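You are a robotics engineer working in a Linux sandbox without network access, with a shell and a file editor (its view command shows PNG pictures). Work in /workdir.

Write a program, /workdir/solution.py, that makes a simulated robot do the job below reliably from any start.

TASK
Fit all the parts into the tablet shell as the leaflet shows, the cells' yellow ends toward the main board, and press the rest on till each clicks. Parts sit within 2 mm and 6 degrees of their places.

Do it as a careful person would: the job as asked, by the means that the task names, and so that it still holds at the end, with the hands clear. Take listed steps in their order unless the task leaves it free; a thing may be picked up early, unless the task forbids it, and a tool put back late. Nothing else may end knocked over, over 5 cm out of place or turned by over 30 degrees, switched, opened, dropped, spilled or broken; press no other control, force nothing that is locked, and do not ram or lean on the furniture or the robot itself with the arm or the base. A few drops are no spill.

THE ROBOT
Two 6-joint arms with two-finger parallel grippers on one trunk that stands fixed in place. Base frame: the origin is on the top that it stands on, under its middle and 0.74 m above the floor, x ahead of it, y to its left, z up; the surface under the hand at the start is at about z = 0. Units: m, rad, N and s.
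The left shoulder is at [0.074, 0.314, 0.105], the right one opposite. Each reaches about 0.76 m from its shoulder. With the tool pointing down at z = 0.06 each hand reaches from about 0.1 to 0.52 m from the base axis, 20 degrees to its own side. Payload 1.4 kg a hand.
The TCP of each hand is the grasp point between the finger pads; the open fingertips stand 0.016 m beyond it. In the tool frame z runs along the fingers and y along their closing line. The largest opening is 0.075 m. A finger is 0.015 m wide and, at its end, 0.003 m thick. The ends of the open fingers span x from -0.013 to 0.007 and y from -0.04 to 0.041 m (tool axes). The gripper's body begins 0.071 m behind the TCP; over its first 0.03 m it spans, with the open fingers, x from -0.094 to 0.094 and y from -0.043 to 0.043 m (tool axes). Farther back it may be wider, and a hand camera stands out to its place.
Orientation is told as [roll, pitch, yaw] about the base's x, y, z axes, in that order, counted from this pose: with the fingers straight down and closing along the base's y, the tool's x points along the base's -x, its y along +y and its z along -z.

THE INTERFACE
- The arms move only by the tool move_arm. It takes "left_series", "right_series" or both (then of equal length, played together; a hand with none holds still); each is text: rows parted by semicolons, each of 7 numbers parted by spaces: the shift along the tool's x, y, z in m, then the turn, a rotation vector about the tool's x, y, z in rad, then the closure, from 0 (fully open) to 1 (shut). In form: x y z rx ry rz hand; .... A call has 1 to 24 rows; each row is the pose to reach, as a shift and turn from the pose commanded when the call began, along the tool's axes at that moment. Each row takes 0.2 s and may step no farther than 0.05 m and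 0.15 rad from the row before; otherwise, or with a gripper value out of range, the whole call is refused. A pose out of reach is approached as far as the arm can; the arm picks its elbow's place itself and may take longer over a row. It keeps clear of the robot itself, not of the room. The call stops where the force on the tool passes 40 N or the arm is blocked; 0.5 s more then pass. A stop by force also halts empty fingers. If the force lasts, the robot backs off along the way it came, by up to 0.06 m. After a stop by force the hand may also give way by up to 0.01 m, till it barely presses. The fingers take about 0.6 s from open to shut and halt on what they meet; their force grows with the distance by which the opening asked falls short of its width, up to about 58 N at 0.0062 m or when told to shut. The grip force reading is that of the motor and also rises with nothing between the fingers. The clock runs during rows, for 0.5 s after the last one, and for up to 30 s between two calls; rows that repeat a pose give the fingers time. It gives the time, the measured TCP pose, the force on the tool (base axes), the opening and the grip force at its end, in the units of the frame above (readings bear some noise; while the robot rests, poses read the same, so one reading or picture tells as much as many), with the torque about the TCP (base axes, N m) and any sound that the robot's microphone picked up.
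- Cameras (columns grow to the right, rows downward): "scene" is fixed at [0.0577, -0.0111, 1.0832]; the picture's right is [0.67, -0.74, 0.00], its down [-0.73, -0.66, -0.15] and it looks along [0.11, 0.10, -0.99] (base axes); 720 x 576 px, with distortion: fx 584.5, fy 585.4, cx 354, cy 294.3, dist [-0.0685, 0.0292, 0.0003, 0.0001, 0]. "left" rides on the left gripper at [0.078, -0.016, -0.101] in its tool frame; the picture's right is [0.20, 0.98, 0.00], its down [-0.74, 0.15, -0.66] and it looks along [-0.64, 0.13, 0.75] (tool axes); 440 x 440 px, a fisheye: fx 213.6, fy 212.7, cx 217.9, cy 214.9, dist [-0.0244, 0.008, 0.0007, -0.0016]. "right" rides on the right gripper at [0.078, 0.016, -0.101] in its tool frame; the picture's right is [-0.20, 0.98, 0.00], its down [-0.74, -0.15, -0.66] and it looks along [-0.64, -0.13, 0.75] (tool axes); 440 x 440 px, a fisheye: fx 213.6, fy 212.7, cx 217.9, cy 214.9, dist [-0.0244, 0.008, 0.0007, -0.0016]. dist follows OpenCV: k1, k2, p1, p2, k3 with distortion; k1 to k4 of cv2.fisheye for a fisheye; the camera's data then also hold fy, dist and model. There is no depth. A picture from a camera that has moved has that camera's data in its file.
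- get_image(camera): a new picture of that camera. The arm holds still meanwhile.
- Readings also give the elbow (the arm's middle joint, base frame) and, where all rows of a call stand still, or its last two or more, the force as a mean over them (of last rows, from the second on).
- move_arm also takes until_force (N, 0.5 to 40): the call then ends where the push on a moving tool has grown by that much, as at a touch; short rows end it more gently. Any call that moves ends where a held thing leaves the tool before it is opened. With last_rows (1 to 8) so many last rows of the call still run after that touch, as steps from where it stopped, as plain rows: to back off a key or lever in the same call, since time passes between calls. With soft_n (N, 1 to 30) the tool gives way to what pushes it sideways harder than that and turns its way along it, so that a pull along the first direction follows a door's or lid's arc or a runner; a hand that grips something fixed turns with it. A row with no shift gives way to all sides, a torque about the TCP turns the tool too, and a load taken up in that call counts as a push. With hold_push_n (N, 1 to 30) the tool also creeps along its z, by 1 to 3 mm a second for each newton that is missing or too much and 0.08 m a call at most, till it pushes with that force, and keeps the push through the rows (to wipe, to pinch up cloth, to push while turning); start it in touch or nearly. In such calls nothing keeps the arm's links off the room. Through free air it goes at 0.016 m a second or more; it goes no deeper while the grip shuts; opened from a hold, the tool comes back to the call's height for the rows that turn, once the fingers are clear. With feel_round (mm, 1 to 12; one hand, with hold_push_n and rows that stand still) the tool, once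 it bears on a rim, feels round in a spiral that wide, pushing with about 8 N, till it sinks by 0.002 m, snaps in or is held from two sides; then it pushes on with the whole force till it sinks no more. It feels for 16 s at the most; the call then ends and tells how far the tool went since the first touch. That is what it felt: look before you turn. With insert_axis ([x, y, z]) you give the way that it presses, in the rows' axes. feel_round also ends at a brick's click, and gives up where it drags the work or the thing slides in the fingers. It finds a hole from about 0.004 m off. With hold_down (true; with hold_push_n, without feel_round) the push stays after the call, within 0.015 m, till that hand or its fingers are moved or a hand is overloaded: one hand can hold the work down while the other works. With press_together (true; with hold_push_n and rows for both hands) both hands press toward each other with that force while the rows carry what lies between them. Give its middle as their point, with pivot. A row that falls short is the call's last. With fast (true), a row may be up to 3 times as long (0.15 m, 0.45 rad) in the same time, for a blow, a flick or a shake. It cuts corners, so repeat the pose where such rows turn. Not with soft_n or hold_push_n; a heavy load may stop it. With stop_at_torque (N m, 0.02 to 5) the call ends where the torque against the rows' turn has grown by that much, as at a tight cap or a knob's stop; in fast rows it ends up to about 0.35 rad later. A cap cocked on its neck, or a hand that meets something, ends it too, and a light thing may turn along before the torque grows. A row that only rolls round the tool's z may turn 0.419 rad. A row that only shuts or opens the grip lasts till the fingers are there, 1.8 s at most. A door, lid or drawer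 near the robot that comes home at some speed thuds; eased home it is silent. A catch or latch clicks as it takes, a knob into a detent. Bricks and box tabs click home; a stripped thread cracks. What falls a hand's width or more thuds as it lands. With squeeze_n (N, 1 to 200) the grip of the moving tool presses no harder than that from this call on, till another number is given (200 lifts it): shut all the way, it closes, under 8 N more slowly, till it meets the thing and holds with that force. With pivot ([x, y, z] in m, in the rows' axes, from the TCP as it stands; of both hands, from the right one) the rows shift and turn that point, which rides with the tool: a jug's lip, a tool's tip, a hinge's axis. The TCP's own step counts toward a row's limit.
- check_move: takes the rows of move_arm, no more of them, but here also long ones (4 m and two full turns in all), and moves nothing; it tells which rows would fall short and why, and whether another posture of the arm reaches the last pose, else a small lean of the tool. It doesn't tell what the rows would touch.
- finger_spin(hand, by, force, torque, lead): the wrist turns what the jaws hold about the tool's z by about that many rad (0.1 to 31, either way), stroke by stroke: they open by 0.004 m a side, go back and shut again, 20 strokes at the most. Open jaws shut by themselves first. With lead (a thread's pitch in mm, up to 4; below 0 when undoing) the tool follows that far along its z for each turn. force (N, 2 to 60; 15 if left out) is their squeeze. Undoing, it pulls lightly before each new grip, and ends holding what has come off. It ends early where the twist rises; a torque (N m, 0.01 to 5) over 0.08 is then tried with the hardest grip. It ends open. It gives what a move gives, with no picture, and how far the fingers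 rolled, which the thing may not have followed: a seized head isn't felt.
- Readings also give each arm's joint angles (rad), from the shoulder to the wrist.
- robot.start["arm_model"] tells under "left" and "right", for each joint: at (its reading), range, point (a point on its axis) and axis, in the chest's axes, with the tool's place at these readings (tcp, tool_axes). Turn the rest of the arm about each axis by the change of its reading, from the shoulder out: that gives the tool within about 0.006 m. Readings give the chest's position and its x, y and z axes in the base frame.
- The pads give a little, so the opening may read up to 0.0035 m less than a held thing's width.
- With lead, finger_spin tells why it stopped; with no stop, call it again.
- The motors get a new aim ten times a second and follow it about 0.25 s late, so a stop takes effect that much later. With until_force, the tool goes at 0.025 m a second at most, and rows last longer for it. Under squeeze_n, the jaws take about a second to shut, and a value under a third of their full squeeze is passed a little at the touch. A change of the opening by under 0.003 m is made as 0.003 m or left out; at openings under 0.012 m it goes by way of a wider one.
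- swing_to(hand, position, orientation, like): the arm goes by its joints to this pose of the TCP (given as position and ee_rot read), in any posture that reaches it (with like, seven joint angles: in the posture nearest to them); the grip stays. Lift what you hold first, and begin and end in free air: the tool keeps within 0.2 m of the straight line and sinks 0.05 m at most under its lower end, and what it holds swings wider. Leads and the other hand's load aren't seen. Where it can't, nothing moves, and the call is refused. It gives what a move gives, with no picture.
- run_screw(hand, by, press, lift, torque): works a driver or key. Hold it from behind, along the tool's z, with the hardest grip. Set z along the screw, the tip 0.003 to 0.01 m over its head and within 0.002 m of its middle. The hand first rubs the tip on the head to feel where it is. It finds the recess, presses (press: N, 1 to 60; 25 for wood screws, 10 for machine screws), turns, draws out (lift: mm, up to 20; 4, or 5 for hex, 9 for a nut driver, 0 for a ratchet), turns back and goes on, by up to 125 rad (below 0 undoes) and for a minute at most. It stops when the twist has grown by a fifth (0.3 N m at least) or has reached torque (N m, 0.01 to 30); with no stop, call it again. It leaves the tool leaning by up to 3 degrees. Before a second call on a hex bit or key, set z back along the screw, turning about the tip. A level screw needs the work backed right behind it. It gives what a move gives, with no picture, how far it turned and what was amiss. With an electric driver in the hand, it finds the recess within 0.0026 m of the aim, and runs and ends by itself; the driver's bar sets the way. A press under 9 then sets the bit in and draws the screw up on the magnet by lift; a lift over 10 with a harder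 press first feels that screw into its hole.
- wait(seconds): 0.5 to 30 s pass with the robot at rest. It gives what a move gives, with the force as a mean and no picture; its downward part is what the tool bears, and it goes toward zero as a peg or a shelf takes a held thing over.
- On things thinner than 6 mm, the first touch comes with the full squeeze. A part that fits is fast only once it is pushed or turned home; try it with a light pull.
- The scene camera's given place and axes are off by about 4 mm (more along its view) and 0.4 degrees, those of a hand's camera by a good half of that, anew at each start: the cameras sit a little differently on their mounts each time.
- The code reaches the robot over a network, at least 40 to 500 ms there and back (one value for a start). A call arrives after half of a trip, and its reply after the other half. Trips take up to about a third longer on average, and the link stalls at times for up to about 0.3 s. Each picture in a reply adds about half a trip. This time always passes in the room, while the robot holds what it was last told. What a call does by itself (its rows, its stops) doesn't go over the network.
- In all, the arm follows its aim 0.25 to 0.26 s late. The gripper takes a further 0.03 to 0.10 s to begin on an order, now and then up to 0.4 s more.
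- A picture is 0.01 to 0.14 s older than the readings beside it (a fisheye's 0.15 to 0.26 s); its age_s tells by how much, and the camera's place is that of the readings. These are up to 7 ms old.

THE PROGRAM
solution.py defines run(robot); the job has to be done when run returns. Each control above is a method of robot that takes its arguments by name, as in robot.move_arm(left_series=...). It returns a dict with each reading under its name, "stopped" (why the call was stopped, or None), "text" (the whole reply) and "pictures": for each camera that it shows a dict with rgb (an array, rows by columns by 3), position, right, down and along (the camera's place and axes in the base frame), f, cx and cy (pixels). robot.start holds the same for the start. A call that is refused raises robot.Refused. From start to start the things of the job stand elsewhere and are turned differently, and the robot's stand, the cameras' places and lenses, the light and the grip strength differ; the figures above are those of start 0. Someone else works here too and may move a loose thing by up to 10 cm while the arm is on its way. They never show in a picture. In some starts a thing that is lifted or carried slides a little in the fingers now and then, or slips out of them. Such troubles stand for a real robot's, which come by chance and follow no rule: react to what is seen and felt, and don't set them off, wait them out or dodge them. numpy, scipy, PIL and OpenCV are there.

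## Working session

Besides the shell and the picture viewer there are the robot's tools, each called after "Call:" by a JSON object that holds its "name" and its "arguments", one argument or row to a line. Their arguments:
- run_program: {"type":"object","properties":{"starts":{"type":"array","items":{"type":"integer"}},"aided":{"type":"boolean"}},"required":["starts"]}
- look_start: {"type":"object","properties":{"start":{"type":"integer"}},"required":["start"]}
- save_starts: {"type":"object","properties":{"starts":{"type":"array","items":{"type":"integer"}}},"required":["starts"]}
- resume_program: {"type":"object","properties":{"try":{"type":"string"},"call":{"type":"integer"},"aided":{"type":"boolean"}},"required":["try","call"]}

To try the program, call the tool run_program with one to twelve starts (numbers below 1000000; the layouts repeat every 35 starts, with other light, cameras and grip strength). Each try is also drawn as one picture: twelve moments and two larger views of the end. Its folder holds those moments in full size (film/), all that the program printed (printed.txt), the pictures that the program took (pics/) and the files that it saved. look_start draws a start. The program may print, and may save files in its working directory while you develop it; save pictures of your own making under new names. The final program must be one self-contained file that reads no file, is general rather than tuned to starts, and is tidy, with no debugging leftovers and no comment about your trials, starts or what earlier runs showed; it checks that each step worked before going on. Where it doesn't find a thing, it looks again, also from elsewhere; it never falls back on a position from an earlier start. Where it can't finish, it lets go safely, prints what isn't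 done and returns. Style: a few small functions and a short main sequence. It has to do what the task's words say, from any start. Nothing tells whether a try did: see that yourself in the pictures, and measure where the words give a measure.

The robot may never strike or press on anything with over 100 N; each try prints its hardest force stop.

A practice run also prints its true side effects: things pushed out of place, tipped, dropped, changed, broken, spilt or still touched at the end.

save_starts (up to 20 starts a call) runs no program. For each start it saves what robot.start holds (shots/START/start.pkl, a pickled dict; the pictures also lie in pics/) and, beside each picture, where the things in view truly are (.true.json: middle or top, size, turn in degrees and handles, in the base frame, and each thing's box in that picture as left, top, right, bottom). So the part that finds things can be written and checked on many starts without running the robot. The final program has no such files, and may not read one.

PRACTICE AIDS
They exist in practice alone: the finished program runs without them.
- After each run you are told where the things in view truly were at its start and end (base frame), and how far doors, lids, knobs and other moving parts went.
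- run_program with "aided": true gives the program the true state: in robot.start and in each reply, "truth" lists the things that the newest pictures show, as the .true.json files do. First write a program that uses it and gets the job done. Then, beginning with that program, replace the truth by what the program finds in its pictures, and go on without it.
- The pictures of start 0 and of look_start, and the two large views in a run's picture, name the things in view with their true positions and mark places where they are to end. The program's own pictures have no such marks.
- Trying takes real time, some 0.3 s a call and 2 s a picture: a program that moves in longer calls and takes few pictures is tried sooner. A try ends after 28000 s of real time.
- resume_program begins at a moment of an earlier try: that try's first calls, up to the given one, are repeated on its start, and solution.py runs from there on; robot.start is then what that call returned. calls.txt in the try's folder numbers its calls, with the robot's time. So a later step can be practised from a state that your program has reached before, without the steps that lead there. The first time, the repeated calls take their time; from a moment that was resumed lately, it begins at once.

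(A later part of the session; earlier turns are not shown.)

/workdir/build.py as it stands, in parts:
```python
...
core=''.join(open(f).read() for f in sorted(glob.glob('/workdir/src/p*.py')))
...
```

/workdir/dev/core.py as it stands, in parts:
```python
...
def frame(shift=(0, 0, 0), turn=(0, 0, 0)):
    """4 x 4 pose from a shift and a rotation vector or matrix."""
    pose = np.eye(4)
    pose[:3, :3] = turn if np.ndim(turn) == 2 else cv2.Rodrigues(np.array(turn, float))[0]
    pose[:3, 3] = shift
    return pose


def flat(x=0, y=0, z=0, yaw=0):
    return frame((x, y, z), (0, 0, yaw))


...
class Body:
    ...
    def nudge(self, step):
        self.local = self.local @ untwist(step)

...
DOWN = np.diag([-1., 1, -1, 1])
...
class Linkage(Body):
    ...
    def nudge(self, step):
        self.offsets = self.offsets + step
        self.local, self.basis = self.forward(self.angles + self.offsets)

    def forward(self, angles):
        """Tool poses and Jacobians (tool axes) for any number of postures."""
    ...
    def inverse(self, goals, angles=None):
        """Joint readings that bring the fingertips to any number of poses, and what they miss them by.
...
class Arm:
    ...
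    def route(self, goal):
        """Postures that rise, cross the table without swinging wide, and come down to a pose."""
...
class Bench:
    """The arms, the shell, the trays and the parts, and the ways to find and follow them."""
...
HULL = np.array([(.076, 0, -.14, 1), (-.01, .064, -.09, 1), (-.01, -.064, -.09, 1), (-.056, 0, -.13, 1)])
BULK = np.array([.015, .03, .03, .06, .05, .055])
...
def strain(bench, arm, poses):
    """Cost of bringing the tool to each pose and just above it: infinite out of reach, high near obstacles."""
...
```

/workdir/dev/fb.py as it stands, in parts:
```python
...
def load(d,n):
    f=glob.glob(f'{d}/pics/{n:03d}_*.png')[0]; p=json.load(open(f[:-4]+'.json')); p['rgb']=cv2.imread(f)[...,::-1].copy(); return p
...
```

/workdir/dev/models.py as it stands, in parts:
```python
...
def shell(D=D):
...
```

```bash
cd /workdir && cat src/p4_vision.py src/p4b_search.py; cat exp/flip.py exp/main.py; ls runs | grep 054
```

```text
# ---------------------------------------------------------------- fitting shapes to a picture

TAPS = np.arange(-4., 5)
SPOTS = (np.arange(-19, 19) + .5) / 3
BLUR = np.exp(-.5 * ((TAPS[:, None] - SPOTS) / .9) ** 2).astype(np.float32)
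BLUR /= BLUR.sum(1, keepdims=True)
RIDGE = (BLUR[:, 1:] + BLUR[:, :-1]) / 2
BEND = np.diff(BLUR)
CROSS = np.array([(-1, 0, 0), (0, -1, 0), (0, 0, 0), (0, 1, 0), (1, 0, 0)])
STAGES = [(6, .5, (2.5, 2, 1.5, 1.2, 1, .7, .7)), (3, .25, (1, .7, .7, .5, .5)), (2, .25, (.5, .4, .4, .4))]
TRUST, SOFT, CAP, GLARE = .3, 2., 100, 205
ANY = (120, 0, 0, 70)
RANDOM = np.random.default_rng(0)


def directions(image):
    """Per pixel, the doubled angle of the edge there as a vector, at most 1 long."""
    soft = cv2.GaussianBlur(image, (0, 0), .7)
    gx, gy = cv2.Sobel(soft, -1, 1, 0) / 8, cv2.Sobel(soft, -1, 0, 1) / 8
    weight = 1 / ((gx * gx + gy * gy).sum(2) + 25)
    return np.dstack([(gx * gx - gy * gy).sum(2) * weight, 2 * (gx * gy).sum(2) * weight])


class View:
    """A picture in brightness and two colour differences, with its lens."""

    def __init__(self, picture, camera):
        self.picture, self.camera, self.focal, self.known = picture, camera, picture['f'], None
        rgb = picture['rgb'].astype(np.float32)
        self.free = np.zeros(rgb.shape[:2], np.uint8)
        self.free[2:-2, 2:-2] = 1
        if picture['model'] == 'fisheye':
            v, u = np.indices(self.free.shape)
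            gripper = (v > 290) & (abs(u - picture['cx']) < 135)
            self.free[gripper | (np.hypot(u - picture['cx'], v - picture['cy']) > 219)] = 0
        if camera.gain is None:
            light = rgb[self.free > 0]
            low, high = np.percentile(light.min(1), (60, 90))
            camera.gain = np.median(light[(low <= light.min(1)) & (light.min(1) <= high)], 0) / 182
        self.ycc = (rgb / camera.gain @ YCC.T).astype(np.float32)
        self.lines = directions(self.ycc * np.float32([1, 1.5, 1.5])) * self.free[..., None]

    def project(self, points):
        lens, (x, y, z) = self.picture, np.moveaxis(points, -1, 0)
        d = lens['dist']
        if lens['model'] == 'fisheye':
            r = np.hypot(x, y) + 1e-12
            angle = np.minimum(np.arctan2(r, z), 1.7)
            q = angle * angle
            k = angle * (1 + q * (d[0] + q * (d[1] + q * (d[2] + q * d[3])))) / r
            u, v = x * k, y * k
        else:
            x, y = x / np.maximum(z, MM), y / np.maximum(z, MM)
            q = np.minimum(x * x + y * y, 1.2)
            k = 1 + q * (d[0] + q * (d[1] + q * d[4]))
            u = x * k + 2 * d[2] * x * y + d[3] * (q + 2 * x * x)
            v = y * k + 2 * d[3] * x * y + d[2] * (q + 2 * y * y)
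        return np.stack([lens['f'] * u + lens['cx'], lens['fy'] * v + lens['cy']], -1).astype(np.float32)

    def sample(self, image, points, how=cv2.INTER_LINEAR):
        return cv2.remap(image, self.project(points), None, how)


class Sketch:
    """Solids as a camera sees them."""

    def __init__(self, view, bodies):
        self.view, self.bodies = view, bodies
        back = inv(view.camera.pose())
        self.poses = [back @ body.pose() for body in bodies]
        self.solids = [(b, solid) for b, body in enumerate(bodies) for solid in body.solids]
        self.paints = np.concatenate([[ANY]] + [solid.paint for _, solid in self.solids]).astype(np.float32)
        self.solid_of = np.concatenate([[-1]] + [[k] * len(s.paint) for k, (_, s) in enumerate(self.solids)])
        self.body_of = np.array([b for b, _ in self.solids] + [-1])[self.solid_of]
        self.cones = []
        for b, solid in self.solids:
            corners = unit(apply(self.poses[b], solid.corners))
            axis = unit(corners.sum(0))
            self.cones.append((axis, np.arccos(min(1, (corners @ axis).min()))))

    def cast(self, rays, slack):
        """Face and depth that each ray meets; rays come in bundles slack px wide."""
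        middle, rays, first = unit(rays[:, rays.shape[1] // 2]), rays.astype(np.float32), 1
        depth, face = np.full(rays.shape[:2], np.inf, np.float32), np.zeros(rays.shape[:2], int)
        for (b, solid), (axis, cone) in zip(self.solids, self.cones):
            near = np.flatnonzero(middle @ axis > np.cos(min(3, cone + slack / self.view.focal)))
            normals = solid.normals @ self.poses[b][:3, :3].T
            offsets = (solid.offsets + normals @ self.poses[b][:3, 3]).astype(np.float32)[:, None, None]
            front = offsets[:, 0, 0] < 0
            if len(near) and front.any():
                along = np.tensordot(normals.astype(np.float32), rays[near], (1, 2))
                enter = offsets[front] / np.minimum(along[front], -1e-9)
                leave = (offsets[~front] / np.maximum(along[~front], 1e-9)).min(0)
                hit = enter.max(0)
                i, j = np.nonzero((hit < leave) & (hit < depth[near]))
                depth[near[i], j] = hit[i, j]
                face[near[i], j] = first + solid.face[front][enter[:, i, j].argmax(0)]
            first += len(solid.paint)
        return face, depth

    def trace(self, wanted):
        """Spread points over the wanted bodies' visible edges; false if there are none."""
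        view = self.view
        lines = [apply(self.poses[b], s.edges[:None if self.bodies[b] in wanted else 0]) for b, s in self.solids]
        solid = np.repeat(np.arange(len(lines)), [len(line) for line in lines])
        lines = np.concatenate(lines)
        span = norm(unit(lines[:, 0]) - unit(lines[:, 1]), axis=1) * view.focal
        count = np.where(span < 1.5, 0, np.maximum(1, np.round(span / np.clip(span / 8, 3, 8)))).astype(int)
        i = np.repeat(np.arange(len(lines)), count)
        share = (np.arange(len(i)) - np.repeat(np.cumsum(count) - count, count) + .5) / count[i]
        run = lines[i, 1] - lines[i, 0]
        self.points = lines[i, 0] + run * share[:, None]
        self.across, self.length, solid = unit(np.cross(self.points, run)), span[i] / count[i], solid[i]
        if len(solid):
            keep = view.sample(view.free, self.rays(TAPS[[0, -1]]), cv2.INTER_NEAREST).all(1)
            self.points, self.across, self.length, solid = (a[keep] for a in (self.points, self.across, self.length, solid))
        if len(solid):
            face, depth = self.cast(self.rays(np.array([-.1, .1])), 2)
            own = (self.solid_of[face] == solid[:, None]) & (abs(depth.T - norm(self.points, axis=1)).T < 2 * MM)
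            keep = (face[:, 0] != face[:, 1]) & own.any(1)
            self.points, self.across, self.length, solid = (a[keep] for a in (self.points, self.across, self.length, solid))
        self.owner = np.array([b for b, _ in self.solids])[solid]
        self.used, self.which = np.unique(self.owner, return_inverse=True)
        return len(solid) > 0

    def rays(self, pixels):
        return unit(self.points)[:, None] + self.across[:, None] * pixels[:, None] / self.view.focal

    def motions(self, world):
        """How the state moves each traced body, in the camera's axes."""
        return np.concatenate([adjoint(self.poses[b]) @ world.jacobian(self.bodies[b], self.view.camera)
                               for b in self.used])

    def slopes(self, way):
        """How those motions move each point the given way in the picture (px)."""
        rows = np.zeros((len(way), len(self.used), 6))
        scale = self.view.focal / norm(self.points, axis=1)[:, None]
        rows[np.arange(len(way)), self.which] = np.c_[way, np.cross(self.points, way)] * scale
        return rows.reshape(len(way), -1)

    def expect(self):
        """Mean colours across each edge point, and the weights of brightness and of hue."""
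        face, depth = self.cast(self.rays(SPOTS), 8)
        paint = self.paints[face]
        mean = BLUR @ paint[..., :3]
        faces = BLUR @ ((face[:, :, None] == face[:, None]) * paint[..., 3:] ** 2) @ BLUR.T
        self.contrast = mean.var(1).sum(-1) + np.trace(faces, 0, 1, 2) / len(TAPS) - faces.mean((1, 2))
        front = self.body_of[np.where(depth[:, 1:] < depth[:, :-1], face[:, 1:], face[:, :-1])]
        jump = (face[:, 1:] != face[:, :-1]) * (abs(np.diff(paint[..., 0])) + paint[:, 1:, 3] + paint[:, :-1, 3])
        faces += (RIDGE * (jump * np.where(front != self.owner[:, None], 2, .1))[:, None] ** 2) @ RIDGE.T
        faces += (BEND * (SOFT * jump[:, None]) ** 2) @ BEND.T
        shade, grain = np.exp(-.5 * ((TAPS[:, None] - TAPS) / 4) ** 2), 6 * np.eye(len(TAPS))
        level, hue = mean[..., :1], mean[..., 1:]
        bright = faces + .04 * level @ level.transpose(0, 2, 1) + .01 * level.mean(1)[:, None] ** 2 * shade + grain
        tint = .1 * faces + .05 * hue @ hue.transpose(0, 2, 1) + 9 * shade + grain
        return mean, inv(bright).astype(np.float32), inv(tint).astype(np.float32)

    def compare(self, reach, step):
        """Likelihood of each edge point lying at each shift across its edge."""
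        view, (mean, bright, tint) = self.view, self.expect()
        rays = self.rays(np.arange(TAPS[0] - reach, TAPS[-1] + reach + 1e-6, step))
        along = np.cross(unit(self.points), self.across)[:, None] / view.focal
        seen = sum(view.sample(view.ycc, rays + side * along, cv2.INTER_CUBIC) for side in (-.8, .8)) / 2
        self.shifts = np.arange(-reach, reach + 1e-6, step)
        seen = seen[:, np.arange(len(self.shifts))[:, None] + np.round((TAPS - TAPS[0]) / step).astype(int)]
        miss = seen - mean[:, None]
        cost = sum(((miss[..., c] @ w) * miss[..., c]).sum(-1) for c, w in enumerate((bright, tint, tint)))
        contrast = np.minimum(seen.var(2).sum(-1), np.minimum(self.contrast / 4, CAP)[:, None])
        self.like = ((contrast + 20) / (cost + 12)) ** 6
        self.like /= self.like.max(1, keepdims=True)
        self.colours = seen[:, len(self.shifts) // 2].mean(1), mean.mean(1)

    def pull(self, shift, sigma):
        """Slope and curvature of each point's blurred log-likelihood, outliers discounted."""
        miss = (self.shifts - shift[:, None]) / sigma
        mass = self.like * np.exp(-.5 * miss * miss)
        total = mass.sum(1) + 1e-9
        inlier = total / (total + .2 * sigma / (self.shifts[1] - self.shifts[0]) * self.like.mean(1))
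        mean = (mass * miss).sum(1) / total
        self.good = inlier * np.clip(1 - (mass * miss * miss).sum(1) / total + mean * mean, .1, 1)
        return inlier * mean / sigma, self.good / sigma ** 2

    def support(self, *bodies):
        """Share of the bodies' edge points that lie on a matching edge, and their number."""
        own = np.isin(self.owner, [b for b, body in enumerate(self.bodies) if body in bodies])
        return (self.good[own] > .3).sum() / (own.sum() + 1), own.sum()

    def under(self, body):
        """For each edge point, whether a body would hide it and the pixel on either side."""
        depth = Sketch(self.view, [body]).cast(self.rays(np.array([-1., 0, 1])), 3)[1]
        return depth < norm(self.points, axis=1)[:, None] + 5 * MM

    def probe(self, body):
        """At points all over a body's place: the faces there, which are in the picture, which have their colour, and how much of their hue."""
        view, ticks = self.view, np.linspace(.05, .95, 20)
        grid = body.corners.min(0) + np.ptp(body.corners, axis=0) * [(x, y, .8) for x in ticks for y in ticks]
        rays = unit(apply(inv(view.camera.pose()) @ body.pose(), grid))[:, None] + CROSS / view.focal
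        face, seen = self.cast(rays, 3)[0], view.sample(view.ycc, rays)[:, 2]
        paint, blend = self.paints[face].mean(1), self.paints[face].std(1)
        tint = np.clip(seen[:, :1] / paint[:, :1], .4, 1.5) * paint[:, 1:3]
        alike = norm(seen[:, 1:] - tint, axis=1) - norm(blend[:, 1:3], axis=1) < 10 + .4 * norm(tint, axis=1)
        alike &= abs(seen[:, 0] - paint[:, 0]) < 10 + 1.8 * paint[:, 3] + .3 * paint[:, 0] + blend[:, 0]
        hues = (np.array([seen[:, 1:], tint]) * paint[:, 1:3]).sum(2)
        return face, view.sample(view.free, rays, cv2.INTER_NEAREST).all(1), alike | (seen[:, 0] > GLARE), hues

    def likeness(self, body):
        """How much of the body's visible surface, and of its worst large patch, has its colours; and how much is visible."""
        face, inside, alike, hues = self.probe(body)
        own = self.body_of[face] == self.bodies.index(body)
        shown = own.all(1) & inside
        if shown.sum() < 20:
            return 0, 0
        count, (seen, expected) = np.bincount(face[shown, 2]), hues[:, shown].mean(1) + 25
        worst = min((np.bincount(face[shown, 2], alike[shown]) / np.maximum(count, 1))[count >= 16], default=1)
        return alike[shown].mean() * min(1, .2 + 2 * worst) * np.clip(2 * seen / expected, 0, 1), own[:, 2].mean() * inside.mean()

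    def plainness(self, body):
        """1 if the faces under a body, which this sketch lacks, show their own colours; 0 if many don't."""
        face, inside, alike, _ = self.probe(body)
        return np.clip(1.4 - 2.5 * (face.all(1) & inside & ~alike).mean(), 0, 1)

    def bareness(self, body):
        """How far the edges and faces under a body show as if it weren't there."""
        hidden = self.under(body).all(1)
        return (self.good[hidden] > .3).sum() / (hidden.sum() + 2) * self.plainness(body)

    def novelty(self, body, known):
        """How little of a body's match another sketch, which lacks it, explains as well."""
        shared = known.length @ (known.under(body).any(1) & (known.good > .3)) / (self.length @ (self.good > .3) + 1)
        return max(0, 1 - shared * known.plainness(body)) * np.clip((.95 - known.bareness(body)) / .3, 0, 1)


def rough_fit(world, sketch, state, tries=1200):
    """Draw poses from their uncertainty and close in on those whose edges run along the picture's."""
    view, motions, sight = sketch.view, sketch.motions(world), unit(sketch.points)
    along, pixels = np.cross(sight, sketch.across), view.project(sight)
    value, vector = np.linalg.eigh(motions @ world.cov @ motions.T)
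    vector, size = vector[:, value > 1e-10], np.sqrt(value[value > 1e-10])
    steps = [view.project(sight + way / view.focal) - pixels for way in (sketch.across, along)]
    flow = sum(step[:, :, None] * (sketch.slopes(way) @ (vector * size))[:, None]
               for step, way in zip(steps, (sketch.across, along))).reshape(2 * len(sight), -1)
    angle = 2 * np.arctan2(steps[1][:, 1], steps[1][:, 0])
    want = -np.c_[np.cos(angle), np.sin(angle)].astype(np.float32)
    now = vector.T @ motions @ state / size
    mean, cov, best = now, np.eye(len(now)), now[None]
    for _ in range(8):
        spread = np.sqrt((flow @ cov * flow).sum() / len(flow))
        if spread < 1:
            break
        draws = np.r_[best[:1], RANDOM.multivariate_normal(mean, cov, tries, method='eigh')]
        spots = ((draws - now) @ flow.T).reshape(len(draws), -1, 2).astype(np.float32) + pixels
        lines = cv2.GaussianBlur(view.lines, (0, 0), np.clip(spread / 4, 1, 5))
        score = np.einsum('hij,ij->h', cv2.remap(lines, spots, None, cv2.INTER_NEAREST), want)
        best = draws[np.argsort(-score)[:tries // 50]]
        mean, cov = best.mean(0), .15 * cov + 1.2 * np.atleast_2d(np.cov(best.T))
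    return world.cov @ motions.T @ (vector / size) @ best[:5].mean(0)


def fit(world, view, bodies, wanted, rough=1, stages=STAGES):
    """Update the belief so that the wanted bodies' edges match the picture; the other bodies only hide them."""
    state = np.zeros(len(world.cov))
    for stage in [None] * rough + stages:
        sketch = Sketch(view, bodies)
        if not (wanted and sketch.trace(wanted)):
            world.shift(-state)
            return None
        if stage is None:
            new = rough_fit(world, sketch, state)
        else:
            sketch.compare(*stage[:2])
            motions, slopes = sketch.motions(world), sketch.slopes(sketch.across)
            gain, now, shift = world.cov @ motions.T, motions @ state, np.zeros(len(slopes))
            prior = motions @ gain
            for sigma in stage[2]:
                slope, weight = sketch.pull(shift, sigma)
                info = TRUST * (slopes.T * weight) @ slopes
                solve = inv(np.eye(len(prior)) + info @ prior)
                answer = solve @ (TRUST * slopes.T @ (slope + weight * shift) + info @ now)
                shift = slopes @ (prior @ answer - now)
            new = gain @ answer
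        world.shift(new - state)
        state = new
    world.cov -= gain @ solve @ info @ gain.T
    world.cov = (world.cov + world.cov.T) / 2
    sketch.shift = shift
    return sketch


# ---------------------------------------------------------------- searching a picture

def top_view(view, centre, reach, pitch, height):
    """The picture laid onto a level square, and where it shows anything."""
    ticks = (np.arange(4 * round(reach / pitch)) - .5) * pitch / 2 - reach
    grid = np.stack(np.broadcast_arrays(centre[0] + ticks, centre[1] + ticks[:, None], height), -1)
    points = apply(inv(view.camera.pose()), grid)
    shown = view.sample(view.free, points, cv2.INTER_NEAREST) * (unit(points)[..., 2] > .3)
    image = cv2.resize(view.sample(view.ycc, points), None, None, .5, .5, cv2.INTER_AREA)
    return image, cv2.erode(shown, np.ones((7, 7)))[::2, ::2].astype(np.float32)


def stencil(solids, yaw, pitch):
    """Colours of the solids from above, their weights, and the edges' directions."""
    half = int(max(norm(solid.corners[:, :2], axis=1).max() for solid in solids) / pitch) + 3
    image = np.zeros((6 * half + 3, 6 * half + 3, 5), np.float32)
    faces = np.zeros(image.shape[:2], np.uint8)
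    solids = sorted(solids, key=lambda solid: solid.offsets[0])
    for k, solid in enumerate(solids):
        ring = apply(flat(yaw=yaw), solid.corners[len(solid.corners) // 2:])[:, :2] * 3 / pitch + 3 * half + 1
        cv2.fillConvexPoly(faces, np.round(ring * 16).astype(np.int32), k + 1, cv2.LINE_8, 4)
    paints = np.array([(0, 0, 0, 0, 0)] + [(*solid.paint[0], 1) for solid in solids], np.float32)
    image = paints[faces]
    colour, spread, cover = [cv2.resize(image[..., c], None, None, 1 / 3, 1 / 3, cv2.INTER_AREA) for c in (slice(3), 3, 4)]
    colour, spread = colour / np.maximum(cover, .1)[..., None], spread / np.maximum(cover, .1)
    unrest = (cv2.dilate(colour, None) - cv2.erode(colour, None)).max(2)
    weight = (cover > .99) / (spread ** 2 + (unrest / 4) ** 2 + 150)
    return colour, weight / weight.sum(), directions(np.dstack([colour * cover[..., None], 60 * cover]))


def search(view, solids, centre, reach, pitch, height, yaws=(0, 2 * np.pi), most=20):
    """The likeliest level poses of a shape within reach of a place, by its edges and colours."""
    top = max(solid.offsets[0] for solid in solids)
    size = max(norm(solid.corners[:, :2], axis=1).max() for solid in solids)
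    reach = round((reach + size) / pitch) * pitch
    image, shown = top_view(view, centre, reach, pitch, height + top)
    scale, shape = np.float32([1, 2, 2]), [fft.next_fast_len(len(image), True)] * 2
    spectrum = lambda layers: fft.rfft2(np.moveaxis(layers, 2, 0).astype(np.float32), shape)
    layers = np.dstack([directions(image), image * scale, ((image * scale) ** 2).sum(2), shown]) * shown[..., None]
    layers, best, angle = spectrum(layers), np.full(shape, -9.), np.zeros(shape)
    for yaw in np.arange(*yaws, min(.2, 1.6 * pitch / size)):
        colour, weight, lines = stencil(solids, yaw, pitch)
        colour, half = colour * scale, len(weight) // 2
        own = spectrum(np.dstack([lines / norm(lines, axis=2).sum(), colour * weight[..., None], weight,
                                  (colour ** 2).sum(2) * weight])).conj()
        both = own * layers
        sums = [both[:2].sum(0), both[2:5].sum(0), both[5], both[6], own[5] * layers[6]]
        edges, cross, seen, drawn, share = np.roll(fft.irfft2(np.array(sums), shape), (half, half), (1, 2))
        light = np.clip(cross / np.maximum(drawn, 1), .6, 1.5)
        cost = np.maximum(0, seen / light ** 2 - 2 * cross / light + drawn) / np.maximum(share, .01)
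        score = edges - cost / (cost + 1500) - (share < .5)
        angle[score > best], best = yaw, np.maximum(score, best)
    peaks = np.argwhere((best == cv2.dilate(best, np.ones((7, 7)))) & (best > -.6))
    peaks = sorted(map(tuple, peaks), key=lambda peak: -best[peak])[:most]
    return [(best[v, u], flat(centre[0] + u * pitch - reach, centre[1] + v * pitch - reach, height, angle[v, u]))
            for v, u in peaks]
CHEAP=cheapest
def upset(bench,part):
    global cheapest
    cheapest=righting
    try:
        for k in range(3):
            note('PART',part.name,90+k)
            way=approach(bench,part)
            if not way or not way.arm: return
            if pick(bench,part,way):
                tip_over(bench,part,way); part.found=False; part.put(None,part.last,NUDGED); return
            part.failed.append(way.mark); way.arm.ease(); part.loosen([2,2,.5,30,30,60])
    finally: cheapest=CHEAP; part.failed=[]
def assemble(bench):
    todo=sorted(bench.parts,key=lambda part:(list(SEATS).index(part.name),-part.place()[2]))[:7]
    for part in todo:
        upset(bench,part)
        try: fit_in(bench,part)
        except Unfinished as t: note('FAIL',t); print('FAIL',t); part.found=False
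import pickle,traceback,os
np.set_printoptions(precision=2,suppress=True,linewidth=220)
class Logged:
    def __init__(s,robot): s.robot=robot; s.start=robot.start; s.Refused=robot.Refused; s.calls=[]; s.t=0; s.fits=[]; s.out=open('log.txt','w',buffering=1)
    def __getattr__(s,name):
        def call(**k):
            if len(s.calls)>2500: raise RuntimeError('call cap')
            try: r=getattr(s.robot,name)(**k)
            except s.Refused as e: s.calls.append((name,k,str(e))); raise
            s.t=r.get('t',s.t); s.calls.append((name,k,{a:b for a,b in r.items() if a!='pictures'}))
            for p in r.get('pictures',{}).values(): p['call']=len(s.calls)
            x=[l for l in r['text'].split('\n') if l and not l.startswith(('left_','right_','chest','t:','taken')) and 'joints allow' not in l and 'went since' not in l and l!='heard: snap' and not l.startswith(('every row','stops so far','head pan','hardest press'))]
            if x: note('   !',name,str(x)[:300])
            return r
        return call
def note(*a): print('%4d %4d'%(len(LOG.calls),LOG.t),*a,file=LOG.out)
def record(what,view,sk,name,*a):
    if sk is None: return
    LOG.fits.append((what,{k:v for k,v in view.picture.items() if k!='rgb'},view.camera.gain,view.camera.pose(),name,a,[(getattr(b,'name','finger'),b.slot.start,b.pose(),getattr(b.parent,'name',None if b.parent is None else 'tool'),b.local) for b in sk.bodies]))
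    LOG.last=LOG.__dict__.get('last',[]); print('            .',what,str(name).replace(' ','_'),*['%.2f'%x if abs(x)<1.01 else '%.0f'%x for x in a],file=LOG.out)
job=run
def run(robot):
    global LOG; LOG=Logged(robot)
    try: job(LOG)
    except Exception: note(traceback.format_exc())
    finally: note('END cpu',time.process_time()); pickle.dump((LOG.calls,LOG.fits),open('log.pkl','wb'))
054_start378
054_start379
054_start380
054_start382
```

```bash
cd /workdir && for s in 378 379 380 382; do echo == $s; ls runs/054_start$s; grep -v '^  *\. ' runs/054_start$s/log.txt | grep -i 'PART\|tipped\|BACK\|stop\|FAIL\|force\|leant\|DONE' | cut -c1-210 | head -42; done
```

```text
== 378
calls.txt
film
film.png
log.txt
pics
printed.txt
solution.py
  25   50 PART main board 90
  39   79    ! move_arm ['stopped in row 3 (right hand): the held thing left the tool; the commanded pose is now the measured one']
  42   82 PART main board 91
  59  101 PART main board 92
  73  115    ! move_arm ['stopped in row 3 (right hand): the held thing left the tool; the commanded pose is now the measured one']
  76  118 PART main board 0
 122  174    DONE main board [ 0.    0.12 -0.07 -0.14 -0.54  0.48]
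 122  174 PART charging board 90
 136  192    ! move_arm ['stopped in row 14 (right hand): the force on the tool passed its limit at 49 N (the readings are from after the stop); the commanded pose is now the measured one']
 137  193    tipped [ 238.22 -125.03   21.06] 0.806720790335632 [ 0.98 -0.03  2.22  0.79  1.77 -0.38]
 138  194 PART charging board 0
 147  205 PART charging board 1
 207  290    DONE charging board [-0.07 -0.01  0.01 -0.03  0.4  -4.62]
 207  290 PART cell 90
 230  319    tipped [175.25 -73.07 108.98] -0.36997095890565984 [ 1.03 -0.18  2.77 -0.9   0.99 -0.11]
 231  320 PART cell 0
 278  398 found cell BACK score 0.70 [173.9    8.35   0.14] 167.43977746951856
 278  398 PART cell 1
 357  567 found cell BACK score 0.56 [ 118.48 -347.44   -0.61] 162.8187224585542
 357  567 PART cell 2
 466  775 FAIL the cell is not found
 466  775 PART cell 90
 466  775 PART cell 0
 480  793    ! move_arm ['stopped in row 4 (left hand): the held thing left the tool; the commanded pose is now the measured one']
 484  797 PART cell 1
 528  836    DONE cell [ 0.07 -0.09  0.03 -0.04 -0.09  1.21]
 528  836 PART motor 90
 546  858 PART motor 91
 550  860 PART motor 0
 682 1060 FAIL the motor is not found
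 682 1060 PART large camera 90
 696 1080    tipped [189.36 -68.67 112.4 ] -0.3732559483639581 [ 0.98 -0.17  2.76 -0.89  0.97 -0.12]
 697 1081 PART large camera 0
 709 1097 PART large camera 1
 934 1351 found large camera BACK score 0.78 [ 187.3  -153.92   -1.41] 17.17777218775465
 934 1351 PART large camera 2
 947 1377 PART large camera 3
 962 1405 PART large camera 4
1125 1676 PART large camera 5
1243 1863 PART large camera 6
1452 2273 PART large camera 7
1646 2523 PART large camera 8
== 379
calls.txt
film
film.png
log.pkl
log.txt
pics
printed.txt
solution.py
  34   75 PART main board 90
  62  112    tipped [160.83   2.56 122.6 ] -0.3698358162324887 [0.62 0.53 1.97 1.34 0.29 0.93]
  63  114 PART main board 0
  67  122 PART main board 1
 108  180    DONE main board [-0.04  0.1  -0.07 -0.22 -0.53  3.27]
 108  180 PART charging board 90
 126  206    ! move_arm ['stopped in row 13 (right hand): the force on the tool passed its limit at 55 N (the readings are from after the stop); the commanded pose is now the measured one']
 127  207    tipped [ 228.36 -242.98   18.98] 0.8109176813970425 [ 0.64 -0.28  2.45  0.93  1.77 -0.49]
 128  208 PART charging board 0
 134  218 PART charging board 1
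 150  242 PART charging board 2
 197  307    DONE charging board [ 0.24  0.01 -0.03 -0.02  1.01 -3.88]
 197  307 PART cell 90
 219  350    tipped [ 179.04 -111.18  141.24] -0.3466772302646139 [ 1.13  0.08  2.71 -1.29  1.15 -0.  ]
 220  351 PART cell 0
 221  351 PART cell 1
 262  438 found cell BACK score 0.71 [106.37 177.53   3.71] 90.38350405484337
 262  438 PART cell 2
 344  639 found cell BACK score 0.56 [124.52 -37.25  -1.92] -130.4426606751219
 344  639 PART cell 3
 447  887 found cell BACK score 0.56 [449.85 -95.58  -0.29] 41.85657762545555
 447  887 PART cell 4
 524 1062    ! move_arm ['the right forearm leant on something, up to 76 N', 'stopped in row 12 (right hand): the arm was blocked; the commanded pose is now the measured one']
 526 1064    ! move_arm ['the right forearm leant on something, up to 18 N', 'stopped in row 4 (right hand): the arm was blocked; the commanded pose is now the measured one']
 559 1139 FAIL the cell is not found
 559 1139 PART cell 90
 586 1189    tipped [177.43 -57.36 106.22] -0.374608307227627 [ 1.04 -0.24  2.84 -0.91  1.07 -0.1 ]
 587 1191 PART cell 0
 591 1198 PART cell 1
 624 1241    DONE cell [-0.02  0.16 -0.01 -0.82 -0.02  1.  ]
 624 1241 PART motor 90
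 643 1272    tipped [191.4  -54.56 112.59] -0.3603075265435717 [ 0.97 -0.24  2.8  -0.86  0.99 -0.14]
 644 1273 PART motor 0
 647 1278 PART motor 1
 825 1504 PART motor 2
1077 1906 PART motor 3
1162 2056 found motor BACK score 0.64 [322.86 -35.49  33.3 ] -93.60744481331707
1162 2056 PART motor 4
1248 2222 found motor BACK score 0.62 [329.67 -32.01  35.  ] -93.33262446186036
1248 2222 PART motor 5
1492 2590 PART motor 6
1721 2919 PART motor 7
== 380
calls.txt
film
film.png
log.pkl
log.txt
pics
printed.txt
solution.py
  28   66 PART main board 90
  46   92 PART main board 91
  67  134    tipped [166.89  92.64 128.85] -0.38298405758227416 [ 1.11 -0.04  2.81 -1.31  1.03 -0.01]
  68  136 PART main board 0
  81  158 found main board BACK score 0.81 [164.21  65.28  -0.63] -165.4758769031419
  81  158 PART main board 1
 101  201 found main board BACK score 0.97 [99.92 69.52 -0.83] -165.60952537964738
 101  201 PART main board 2
 119  233    tipped [167.71 -38.45  94.45] -0.3809849934131474 [ 0.75  0.31  1.95  1.06  0.23 -1.78]
 121  234 PART main board 3
 169  295    DONE main board [-0.02 -0.01 -0.03 -0.42 -0.14 -3.56]
 169  295 PART charging board 90
 189  328    tipped [190.47 -36.33 105.84] -0.38072325816697794 [ 0.86 -0.28  2.85 -0.82  0.86 -0.14]
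 190  330 PART charging board 0
 193  335 PART charging board 1
 236  390    DONE charging board [-0.08 -0.08 -0.    0.24  0.09 -1.7 ]
 236  390 PART cell 90
 251  414    tipped [261.15 279.7   88.9 ] 0.40934816989888545 [-0.44 -0.55  2.42  0.95  0.97 -0.14]
 252  415 PART cell 0
 253  415 PART cell 1
 286  460    DONE cell [-0.07 -0.29 -0.05  0.    0.07  0.33]
 286  460 PART cell 90
 312  509    tipped [177.74  26.29 104.49] -0.3547397653237682 [ 0.67 -0.62  2.98 -0.54  0.68 -0.19]
 313  511 PART cell 0
 314  511 PART cell 1
 347  553    DONE cell [ 0.   -0.14 -0.05  0.24 -0.1   3.8 ]
 347  553 PART motor 90
 365  583    tipped [264.46 204.6  103.56] 0.23484826704941045 [-0.13 -0.72  2.54  0.71  0.86 -0.07]
 366  584 PART motor 0
 477  770 FAIL the motor is not found
 477  770 PART large camera 90
 495  802    tipped [189.81 -34.01  93.52] -0.37853182405465213 [ 0.89 -0.29  2.81 -0.64  0.92 -0.2 ]
 496  803 PART large camera 0
 508  818 PART large camera 1
 521  839 PART large camera 2
 538  858 PART large camera 3
 551  874 PART large camera 4
 568  894 PART large camera 5
 585  913 PART large camera 6
 604  939 PART large camera 7
 624  976 PART large camera 8
 639  996 PART large camera 9
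== 382
calls.txt
film
film.png
log.txt
pics
printed.txt
solution.py
  15   29 PART main board 90
  28   50    ! move_arm ['stopped in row 1 (right hand): the held thing left the tool; the commanded pose is now the measured one']
  33   55 PART main board 91
  55   83 PART main board 92
  70  104    ! move_arm ['stopped in row 3 (right hand): the held thing left the tool; the commanded pose is now the measured one']
  73  107 PART main board 0
  91  128    ! move_arm ['stopped in row 8 (right hand): the held thing left the tool; the commanded pose is now the measured one']
  99  136 PART main board 1
 140  179    DONE main board [-0.12  0.02 -0.06 -0.36 -0.22  1.55]
 140  179 PART charging board 90
 162  208    tipped [ 187.2  -529.78   92.51] -0.3933151236753421 [-0.42 -0.78  2.91 -0.09  2.68  0.4 ]
 163  209 PART charging board 0
 166  213 PART charging board 1
 202  253    DONE charging board [ 0.14 -0.09  0.    0.19 -0.56  4.64]
 202  253 PART cell 90
 221  277    tipped [ 171.35 -529.44   88.6 ] -0.3482226348557481 [-0.48 -0.87  2.94 -0.02  2.62  0.37]
 222  278 PART cell 0
 245  315 found cell BACK score 0.75 [ 231.22 -798.62   -4.74] 91.63637868270138
 245  315 PART cell 1
 322  476 PART cell 2
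 328  494    ! move_arm ['stopped in row 21 (right hand): the force on the tool passed its limit at 40 N (the readings are from after the stop); the commanded pose is now the measured one']
 401  625 found cell BACK score 0.61 [ 137.9  -484.63    0.  ] 109.63863216290636
 401  625 PART cell 3
```

```bash
cd /workdir && cat src/p1_geometry.py; cat dev/fb.py; cat ed.py; python3 -c "
import pickle,numpy as np
s=pickle.load(open('shots/1/start.pkl','rb'))
m=s['arm_model']['left']
for k in m: print(k,m[k])
"; ls shots | tr '\n' ' '
```

```text
import collections
import contextlib
import copy
import itertools
import re
import time

import cv2
import numpy as np
from numpy.linalg import inv, norm
from scipy import fft, optimize
from scipy.spatial.transform import Rotation

MM = 1e-3


# ---------------------------------------------------------------- geometry

def frame(shift=(0, 0, 0), turn=(0, 0, 0)):
    """4 x 4 pose from a shift and a rotation vector or matrix."""
    pose = np.eye(4)
    pose[:3, :3] = turn if np.ndim(turn) == 2 else cv2.Rodrigues(np.array(turn, float))[0]
    pose[:3, 3] = shift
    return pose


def flat(x=0, y=0, z=0, yaw=0):
    return frame((x, y, z), (0, 0, yaw))


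def twist(pose):
    """Shift and rotation vector of any number of poses."""
    turn = Rotation.from_matrix(pose[..., :3, :3].reshape(-1, 3, 3)).as_rotvec()
    return np.concatenate([pose[..., :3, 3], turn.reshape(*pose.shape[:-2], 3)], -1)


def untwist(step):
    return frame(step[:3], step[3:])


def apply(pose, points):
    return np.asarray(points) @ pose[:3, :3].T + pose[:3, 3]


def unit(v):
    return v / (norm(v, axis=-1, keepdims=True) + 1e-12)


def adjoint(pose):
    matrix = np.zeros((6, 6))
    matrix[:3, :3] = matrix[3:, 3:] = pose[:3, :3]
    matrix[:3, 3:] = np.cross(pose[:3, 3], pose[:3, :3].T).T
    return matrix


def heading(pose):
    return np.arctan2(pose[1, 0], pose[0, 0])


def raised(pose, by):
    return flat(z=by) @ pose


YCC = np.array([[1 / 3, 1 / 3, 1 / 3], [.5, -.5, 0], [.25, .25, -.5]])


class Solid:
    """Convex solid between two rings of corners (mm), painted (red, green, blue, spread).

    edges names those to look for in pictures: t(op), b(ottom), v(ertical)."""

    def __init__(self, low, high, top, side=None, edges='tbv'):
        low, high = np.array(low) * MM, np.array(high) * MM
        next_low, next_high = np.roll(low, -1, 0), np.roll(high, -1, 0)
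        self.corners = np.r_[low, high]
        self.normals = np.r_[[[0, 0, 1], [0, 0, -1]], unit(np.cross(next_low - low, high - low))]
        self.offsets = (self.normals @ self.corners.T).max(1)
        side = side or (*(.6 * np.array(top[:3])), .7 * top[3] + 12)
        paint = np.array([top] + [side] * (len(low) + 1), float)
        self.paint = np.c_[paint[:, :3] @ YCC.T, paint[:, 3]]
        self.face = np.minimum(np.arange(len(paint)), 5 if len(low) == 4 else 2)
        ends = {'t': (high, next_high), 'b': (low, next_low), 'v': (low, high)}
        self.edges = np.concatenate([np.stack(ends[k], 1) for k in edges] + [np.zeros((0, 2, 3))])

    def moved(self, pose):
        solid = copy.copy(self)
        solid.corners, solid.offsets = apply(pose, self.corners), self.offsets + self.normals @ pose[:3, 3]
        return solid


def outline(width, length, radius=0):
    if not radius:
        return np.array([[1, 1], [-1, 1], [-1, -1], [1, -1]]) * (width / 2, length / 2)
    angle = (np.arange(16) + .5) * np.pi / 8
    ring = np.c_[np.cos(angle), np.sin(angle)]
    return np.sign(ring) * (width / 2 - radius, length / 2 - radius) + 1.013 * radius * ring


def box(x, y, width, length, bottom, top, paint, side=None, radius=0, edges=None):
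    ring = outline(width, length, radius) + (x, y)
    if edges is None:
        edges = 'tb' if top - bottom > 2.5 else 't'
    return Solid(np.c_[ring, [bottom] * len(ring)], np.c_[ring, [top] * len(ring)], paint, side, edges)
"""a bench without a robot, for the pictures of final-build tries"""
from dv import *
import core,glob,json
core.note=lambda *a:0; core.record=lambda *a:0
def load(d,n):
    f=glob.glob(f'{d}/pics/{n:03d}_*.png')[0]; p=json.load(open(f[:-4]+'.json')); p['rgb']=cv2.imread(f)[...,::-1].copy(); return p
def bench_for(d,n,shell_xy,before):
    b=object.__new__(Bench); b.world=World(); b.arms=[]; b.trays=[]; b.parts=[]
    b.shell=Thing(b.world,'shell'); b.shell.put(None,flat(*shell_xy,0,-np.pi/2),[0]*6); b.shell.found=True
    for name in list(SEATS)[:list(SEATS).index(before)+1]:
        for s in SEATS[name]:
            t=Thing(b.world,name); t.seat=flat(*np.array(s)*MM); t.put(b.shell,t.seat,[.3,.3,.2,3,3,8]); t.found=True; b.parts.append(t)
    p=load(d,n); cam=Camera(b.world,None,camera_pose(p),[8,8,8,60,60,60])
    first=glob.glob(f'{d}/pics/000_'+glob.glob(f'{d}/pics/{n:03d}_*.png')[0].split('_')[-1])[0]
    View({**p,'rgb':cv2.imread(first)[...,::-1].copy()},cam)
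    return b,View(p,cam)
G='/workdir/src/p1_geometry.py'; S='/workdir/src/p2_shapes.py'; W='/workdir/src/p3_belief.py'; V='/workdir/src/p4_vision.py'; F='/workdir/src/p4b_search.py'
A='/workdir/src/p5_arm.py'; B='/workdir/src/p6_bench.py'; P='/workdir/src/p7_plan.py'; J='/workdir/src/p8_job.py'
def sub(p,a,b,n=1):
    s=open(p).read(); assert a in s,(p,a); open(p,'w').write(s.replace(a,b,n))
def between(p,a,b,new):
    s=open(p).read(); i=s.index(a); j=s.index(b,i) if b else len(s); open(p,'w').write(s[:i]+new+s[j:])
at [0.00716, 0.43825, 0.0, 1.37288, 1.34181, 1.56486, 0.00942]
range [[-2.58309, 3.01942], [-1.53589, 2.05949], [0.0, 0.0], [0.03491, 3.05433], [-1.53589, 1.53589], [0.03491, 3.10669], [-2.05949, 2.05949]]
point [[0.06, 0.3, -0.0409], [0.08, 0.2998, 0.0], [0.08, 0.2998, 0.0], [0.192, 0.299, 0.2391], [0.4443, 0.2972, 0.239], [0.4829, 0.297, 0.1646], [0.443, 0.297, 0.1297]]
axis [[0.0, 0.0, -1.0], [0.0072, 1.0, 0.0], [0.0, 0.0, 0.0], [0.0072, 1.0, 0.0], [0.0072, 1.0, 0.0], [0.9999, -0.0072, -0.0115], [0.0115, 0.0058, 0.9999]]
slides [False, False, False, False, False, False, False]
tcp [0.3975, 0.2962, -0.0007]
tool_axes [[-0.9999, -0.0022, 0.0115], [-0.0022, 1.0, -0.0058], [-0.0115, -0.0058, -0.9999]]
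0 1 10 11 12 13 14 15 16 17 18 19 2 20 21 22 23 24 25 26 27 28 29 3 30 31 32 33 34 4 5 6 7 8 9 
```

```bash
cd /workdir && cat build.py; cat dev/dv.py | head -40; cat lg.py ls.py dev/rl.py | head -90
```

```text
import sys,glob,re,ast
core=''.join(open(f).read() for f in sorted(glob.glob('/workdir/src/p*.py')))
open('/workdir/dev/core.py','w').write(core)
if sys.argv[1:]==['final']:
    final=''.join(l for l in core.splitlines(True) if not l.rstrip().endswith('# dev'))
    ast.parse(final); assert not re.search(r'\b(note|record)\(',final)
    open('/workdir/solution.py','w').write(final)
elif len(sys.argv)>1:
    open('/workdir/solution.py','w').write(core+'\n\n'+''.join(open(f).read() for f in sys.argv[1:]))
from core import *
import pickle,time
from cam0 import save,grid,up
np.set_printoptions(precision=2,suppress=True,linewidth=220)
def overlay(sk,k=3,roi=None,view=None,bright=1):
    view=view or sk.view
    im=cv2.resize(np.clip(view.picture['rgb']/view.camera.gain*bright,0,255).astype(np.uint8),None,fx=k,fy=k,interpolation=cv2.INTER_CUBIC)
    if sk is not None:
        uv=(view.project(unit(sk.points)+sk.across*getattr(sk,'shift',np.zeros(len(sk.points)))[:,None]/view.focal)+.5)*k-.5
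        for (u,v),g in zip(uv,getattr(sk,'good',np.ones(len(uv)))):
            cv2.circle(im,(int(u*16),int(v*16)),16,(0,255,0) if g>.3 else (255,255,0) if g>.095 else (255,0,0),-1,cv2.LINE_AA,4)
    return im[roi[1]*k:roi[3]*k,roi[0]*k:roi[2]*k] if roi else im
def load(run,start='*'):
    import glob
    st,log=pickle.load(open(glob.glob(f'/workdir/runs/{run:03d}_start{start}/log.pkl')[0],'rb'))
    class Rb: start=st
    return Rb,log
OLD=dict(board='main board',charger='charging board',large='large camera',small='small camera',longcan='long can',shortcan='short can',longrib='long ribbon',shortrib='short ribbon',trayL='left tray',trayR='right tray')
SHAPES.update({k:SHAPES[v] for k,v in OLD.items()})
NEW={v:k for k,v in OLD.items()}
import sys,re,glob
# lg.py RUN START [from call] [to call] [v]
f=glob.glob('/workdir/runs/%03d_start%s/log.txt'%(int(sys.argv[1]),sys.argv[2]))[0]
a,b=(int(sys.argv[3]),int(sys.argv[4])) if len(sys.argv)>4 else (0,99999); v='v' in sys.argv
n=0; out=''; pend=''
for l in open(f):
    w=l.split()
    if not w or 'head pan' in l and "', '" not in l: continue
    if w[0]=='.':
        if w[1]=='track': pend+='|T%s'%w[3][1:] if w[3]!='0.00' else ''
        else: pend+='|%s %s*%s'%(''.join(x[:2] for x in w[2].split('_')),w[3].lstrip('0'),w[5].lstrip('0'))+('' if w[6]=='1.00' else '*'+w[6].lstrip('0'))
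        continue
    if w[0].isdigit(): n=int(w[0]); l=w[0]+' '+' '.join(w[2:])
    l=re.sub(r'np\.float64','',l); l=re.sub(r'(\d\.\d)\d+(?=[ \]])',r'\1',l) if 'closed' not in l and 'release' not in l else re.sub(r'(\d\.\d{4})\d+',r'\1',l); l=l.replace('[ ','[').replace(' ]',']')
    if a<=n<=b: print((l[:260]+('  '+pend[-70:] if v else '')).rstrip())
    pend=''
import sys,glob,re
# ls.py RUN [START...] : one line per attempt
for f in sorted(glob.glob('/workdir/runs/%03d_start*/log.txt'%int(sys.argv[1]))):
    s=f.split('start')[1].split('/')[0]
    if len(sys.argv)>2 and s not in sys.argv[2:]: continue
    out=[]; cur=''
    for l in open(f):
        w=l.split()
        if len(w)<3 or not w[0].isdigit():
            if 'Error' in l: out.append(l.strip()[:100])
            continue
        k=w[2]
        if 'head pan' in l and l.count("', '")==0 and l.count('", ')==0: continue
        if k=='PART':
            if cur: out.append(cur)
            cur='%s:%s'%(w[0],''.join(x[:2] for x in w[3:-1]))
        elif k=='plan': cur+=' '+w[4][0].upper()+w[3].split('.')[0]
        elif k=='closed': cur+=' c'
        elif k=='drop': cur+=' LOST' if 'False' in l else 'd'
        elif k=='press': cur+='P' if 'snap' in l else 'p'
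        elif k=='centre': cur+='s'
        elif k=='tucked': cur+='t'
        elif k=='drag': cur+=' DRAG'
        elif k=='bare': cur+=' b'
        elif k=='DONE': cur+='+'
        elif k=='found' and cur: cur+=' f'
        elif k in('moved','SECURE'): cur+=' '+k
        elif k=='!': cur+=' !'+('left' if 'left the tool' in l else 'lean' if 'leant' in l or 'blocked' in l else 'chk' if 'check_move' in l else 'reach' if 'out of reach' in l else 'pop' if 'pop' in l else 'thud' if 'thud' in l else 'force' if 'force' in l else l.split('[')[1][:30])
        elif k=='late': cur+='~'
        elif k=='END': cur+=' END'+w[0]
    out.append(cur)
    out=[re.sub(r'( [LR]\d+ !chk){3,}',lambda m:' chk*%d'%m.group(0).count('!'),o) for o in out]
    print(s,'|',' | '.join(o for o in out if not re.search(r':\w+ [LR][0-6] c~?t?(d~?p{0,3}P?\+|\+d( f)*)$',o))[:1100])
from dv import *
import core,glob,json
core.note=print; core.record=lambda *a:0
class Run:
    def __init__(s,run,start):
        s.dir=glob.glob(f'/workdir/runs/{run:03d}_start{start}')[0]; s.calls,s.fits=pickle.load(open(s.dir+'/log.pkl','rb'))
        s.by={}
        for f in s.fits: s.by[f[1].get('call',0)]=f
    def rgb(s,call):
        if not hasattr(s,'files'): s.files=dict(zip([i+1 for i,c in enumerate(s.calls) if c[0]=='get_image'],sorted(glob.glob(s.dir+'/pics/*.png'),key=lambda f:int(f.split('/')[-1].split('_')[0]))[3:]))
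        return cv2.imread(s.files[call])[...,::-1].copy()
    def truth(s,call): return s.calls[call-1][2].get('truth')
    def case(s,call,shapes=None,f=None):
        """world with camera fixed and each body free at its logged pose"""
        what,pic,gain,cam,name,a,bodies=f or s.by[call]; w=World(); C=Camera(w,None,cam,[0]*6); C.gain=gain; B=[]; k=-1
        for n,slot,pose,parent,local in bodies:
            b=Body(w,None,pose,[0]*6,finger_shape(k) if n=='finger' else (shapes or SHAPES)[n]); b.name=b.kind=n; b.was=parent; b.corners=np.concatenate([s.corners for s in b.solids]); b.id=slot; B.append(b)
            if n=='finger': k=1
        return w,View({**pic,'rgb':s.rgb(call)},C),B,name
def wire(v,B,wanted,k=4,pad=14,bright=1,draw=True,size=None):
    sk=Sketch(v,B); sk.trace(wanted); sk.compare(2,.25); sk.pull(np.zeros(len(sk.points)),.5)
    uv=v.project(np.concatenate([apply(inv(v.camera.pose())@b.pose(),np.concatenate([s.corners for s in b.solids])) for b in wanted]))
    lo=np.maximum(0,uv.min(0)-pad).astype(int); hi=np.minimum(np.array(v.free.shape[::-1]),uv.max(0)+pad).astype(int)
    if size: k=max(1,int(size/max(hi-lo)))
    return overlay(sk if draw else None,k,(*lo,*hi),v,bright)
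```

```bash
cd /workdir && cat > dev/t161.py <<'EOF'
from dv import *
import core; core.note=lambda *a:0; core.record=lambda *a:0
class R: start=pickle.load(open('/workdir/shots/1/start.pkl','rb'))
b=Bench(R)
b.shell.local=flat(.3,.1,0,-np.pi/2)
for x in (.2,.26,.32):
  for z in (.17,.22):
    for arm,side in zip(b.arms,(1,-1)):
        rolls=np.arange(12)*np.pi/6
        poses=np.array([flat(x,0,z)@frame(turn=(-side*np.pi/2,0,0))@flat(yaw=r)@DOWN for r in rolls])
        st=strain(b,arm,poses); k=np.argmin(st+abs(arm.links.inverse(poses)[0][:,5])*.1)
        q=arm.links.inverse(poses[k])[0]
        print(x,z,arm.side,st,q)
        if x==.26 and z==.17:
          for k in np.flatnonzero(np.isfinite(st))[[0,-1]]:
            folded=flat(*arm.links.base[:2],.14)@flat(.2)@DOWN
            arm.links.angles=arm.links.inverse(folded)[0]; arm.links.nudge(0)
            goal=poses[k]@flat(z=-.05)
            ps=[arm.links.angles]+arm.route(goal)
            path=np.concatenate([np.linspace(a,c,6) for a,c in zip(ps,ps[1:])])
            P=arm.links.forward(path)[0]
            print('  tips',(P[:,:3,3]*1e3).round().astype(int).tolist())
            print('  hull z',np.min([(P@h)[:,2]-r for h,r in zip(HULL,BULK)],0).min())
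EOF
python3 build.py && python3 dev/t161.py
```

```text
0.2 0.17 left [0.    inf  inf  inf  inf  inf  inf 1.38 0.44 0.   0.   0.  ] [ 0.7  -0.54  2.83 -0.73  0.7  -0.  ]
0.2 0.17 right [0.  0.  0.  3.5 inf inf inf inf inf inf inf inf] [ 0.62 -0.41  2.8  -0.82  0.62  0.52]
0.2 0.22 left [ 0. inf inf inf inf inf inf  0.  0.  0.  0.  0.] [ 0.7  -0.64  2.66 -0.45  0.7  -0.  ]
0.2 0.22 right [0.   0.02 2.63  inf  inf  inf  inf  inf  inf  inf  inf  inf] [ 0.58 -0.44  2.66 -0.66  0.58  1.05]
0.26 0.17 left [ 0. inf inf inf inf inf inf  0.  0.  0.  0.  0.] [ 0.53 -0.26  2.69 -0.86  0.53 -0.  ]
  tips [[260, 300, 140], [260, 300, 140], [260, 300, 140], [260, 300, 140], [260, 300, 140], [260, 300, 140], [260, 300, 140], [344, 224, 98], [393, 150, 97], [393, 90, 122], [344, 55, 153], [260, 50, 170]]
  hull z 0.07375815091298227
  tips [[260, 300, 140], [260, 300, 140], [260, 300, 140], [260, 300, 140], [260, 300, 140], [260, 300, 140], [260, 300, 140], [337, 229, 103], [384, 157, 103], [385, 97, 128], [339, 59, 156], [260, 50, 170]]
  hull z 0.08765970531086667
0.26 0.17 right [0.   0.   0.   0.   0.   0.   0.72  inf  inf  inf  inf  inf] [ 0.53 -0.26  2.69 -0.86  0.53 -0.  ]
  tips [[260, -300, 140], [260, -300, 140], [260, -300, 140], [260, -300, 140], [260, -300, 140], [260, -300, 140], [260, -300, 140], [344, -224, 98], [394, -150, 97], [394, -90, 122], [344, -55, 153], [260, -50, 170]]
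  hull z 0.07372570346255286
  tips [[260, -300, 140], [260, -300, 140], [260, -300, 140], [260, -300, 140], [260, -300, 140], [260, -300, 140], [260, -300, 140], [262, -282, 137], [266, -263, 136], [270, -244, 139], [274, -224, 145], [276, -204, 155], [276, -204, 155], [316, -171, 151], [334, -133, 151], [330, -98, 154], [305, -69, 161], [260, -50, 170]]
  hull z 0.07683584799221073
0.26 0.22 left [ 0. inf inf inf inf inf inf  0.  0.  0.  0.  0.] [ 0.53 -0.39  2.54 -0.58  0.53 -0.  ]
0.26 0.22 right [0.   0.   0.   0.   0.69 2.03 1.6   inf  inf  inf  inf  inf] [ 0.53 -0.39  2.54 -0.59  0.53 -0.  ]
0.32 0.17 left [ 0. inf inf inf inf inf inf  0.  0.  0.  0.  0.] [ 0.42 -0.03  2.5  -0.9   0.42 -0.  ]
0.32 0.17 right [ 0.  0.  0.  0.  0.  0.  0. inf inf inf inf inf] [ 0.42 -0.03  2.5  -0.9   0.42 -0.  ]
0.32 0.22 left [ 0. inf inf inf inf inf inf  0.  0.  0.  0.  0.] [ 0.42 -0.15  2.38 -0.66  0.42 -0.  ]
0.32 0.22 right [ 0.  0.  0.  0.  0.  0.  0. inf inf inf inf inf] [ 0.42 -0.15  2.38 -0.66  0.42 -0.  ]
```

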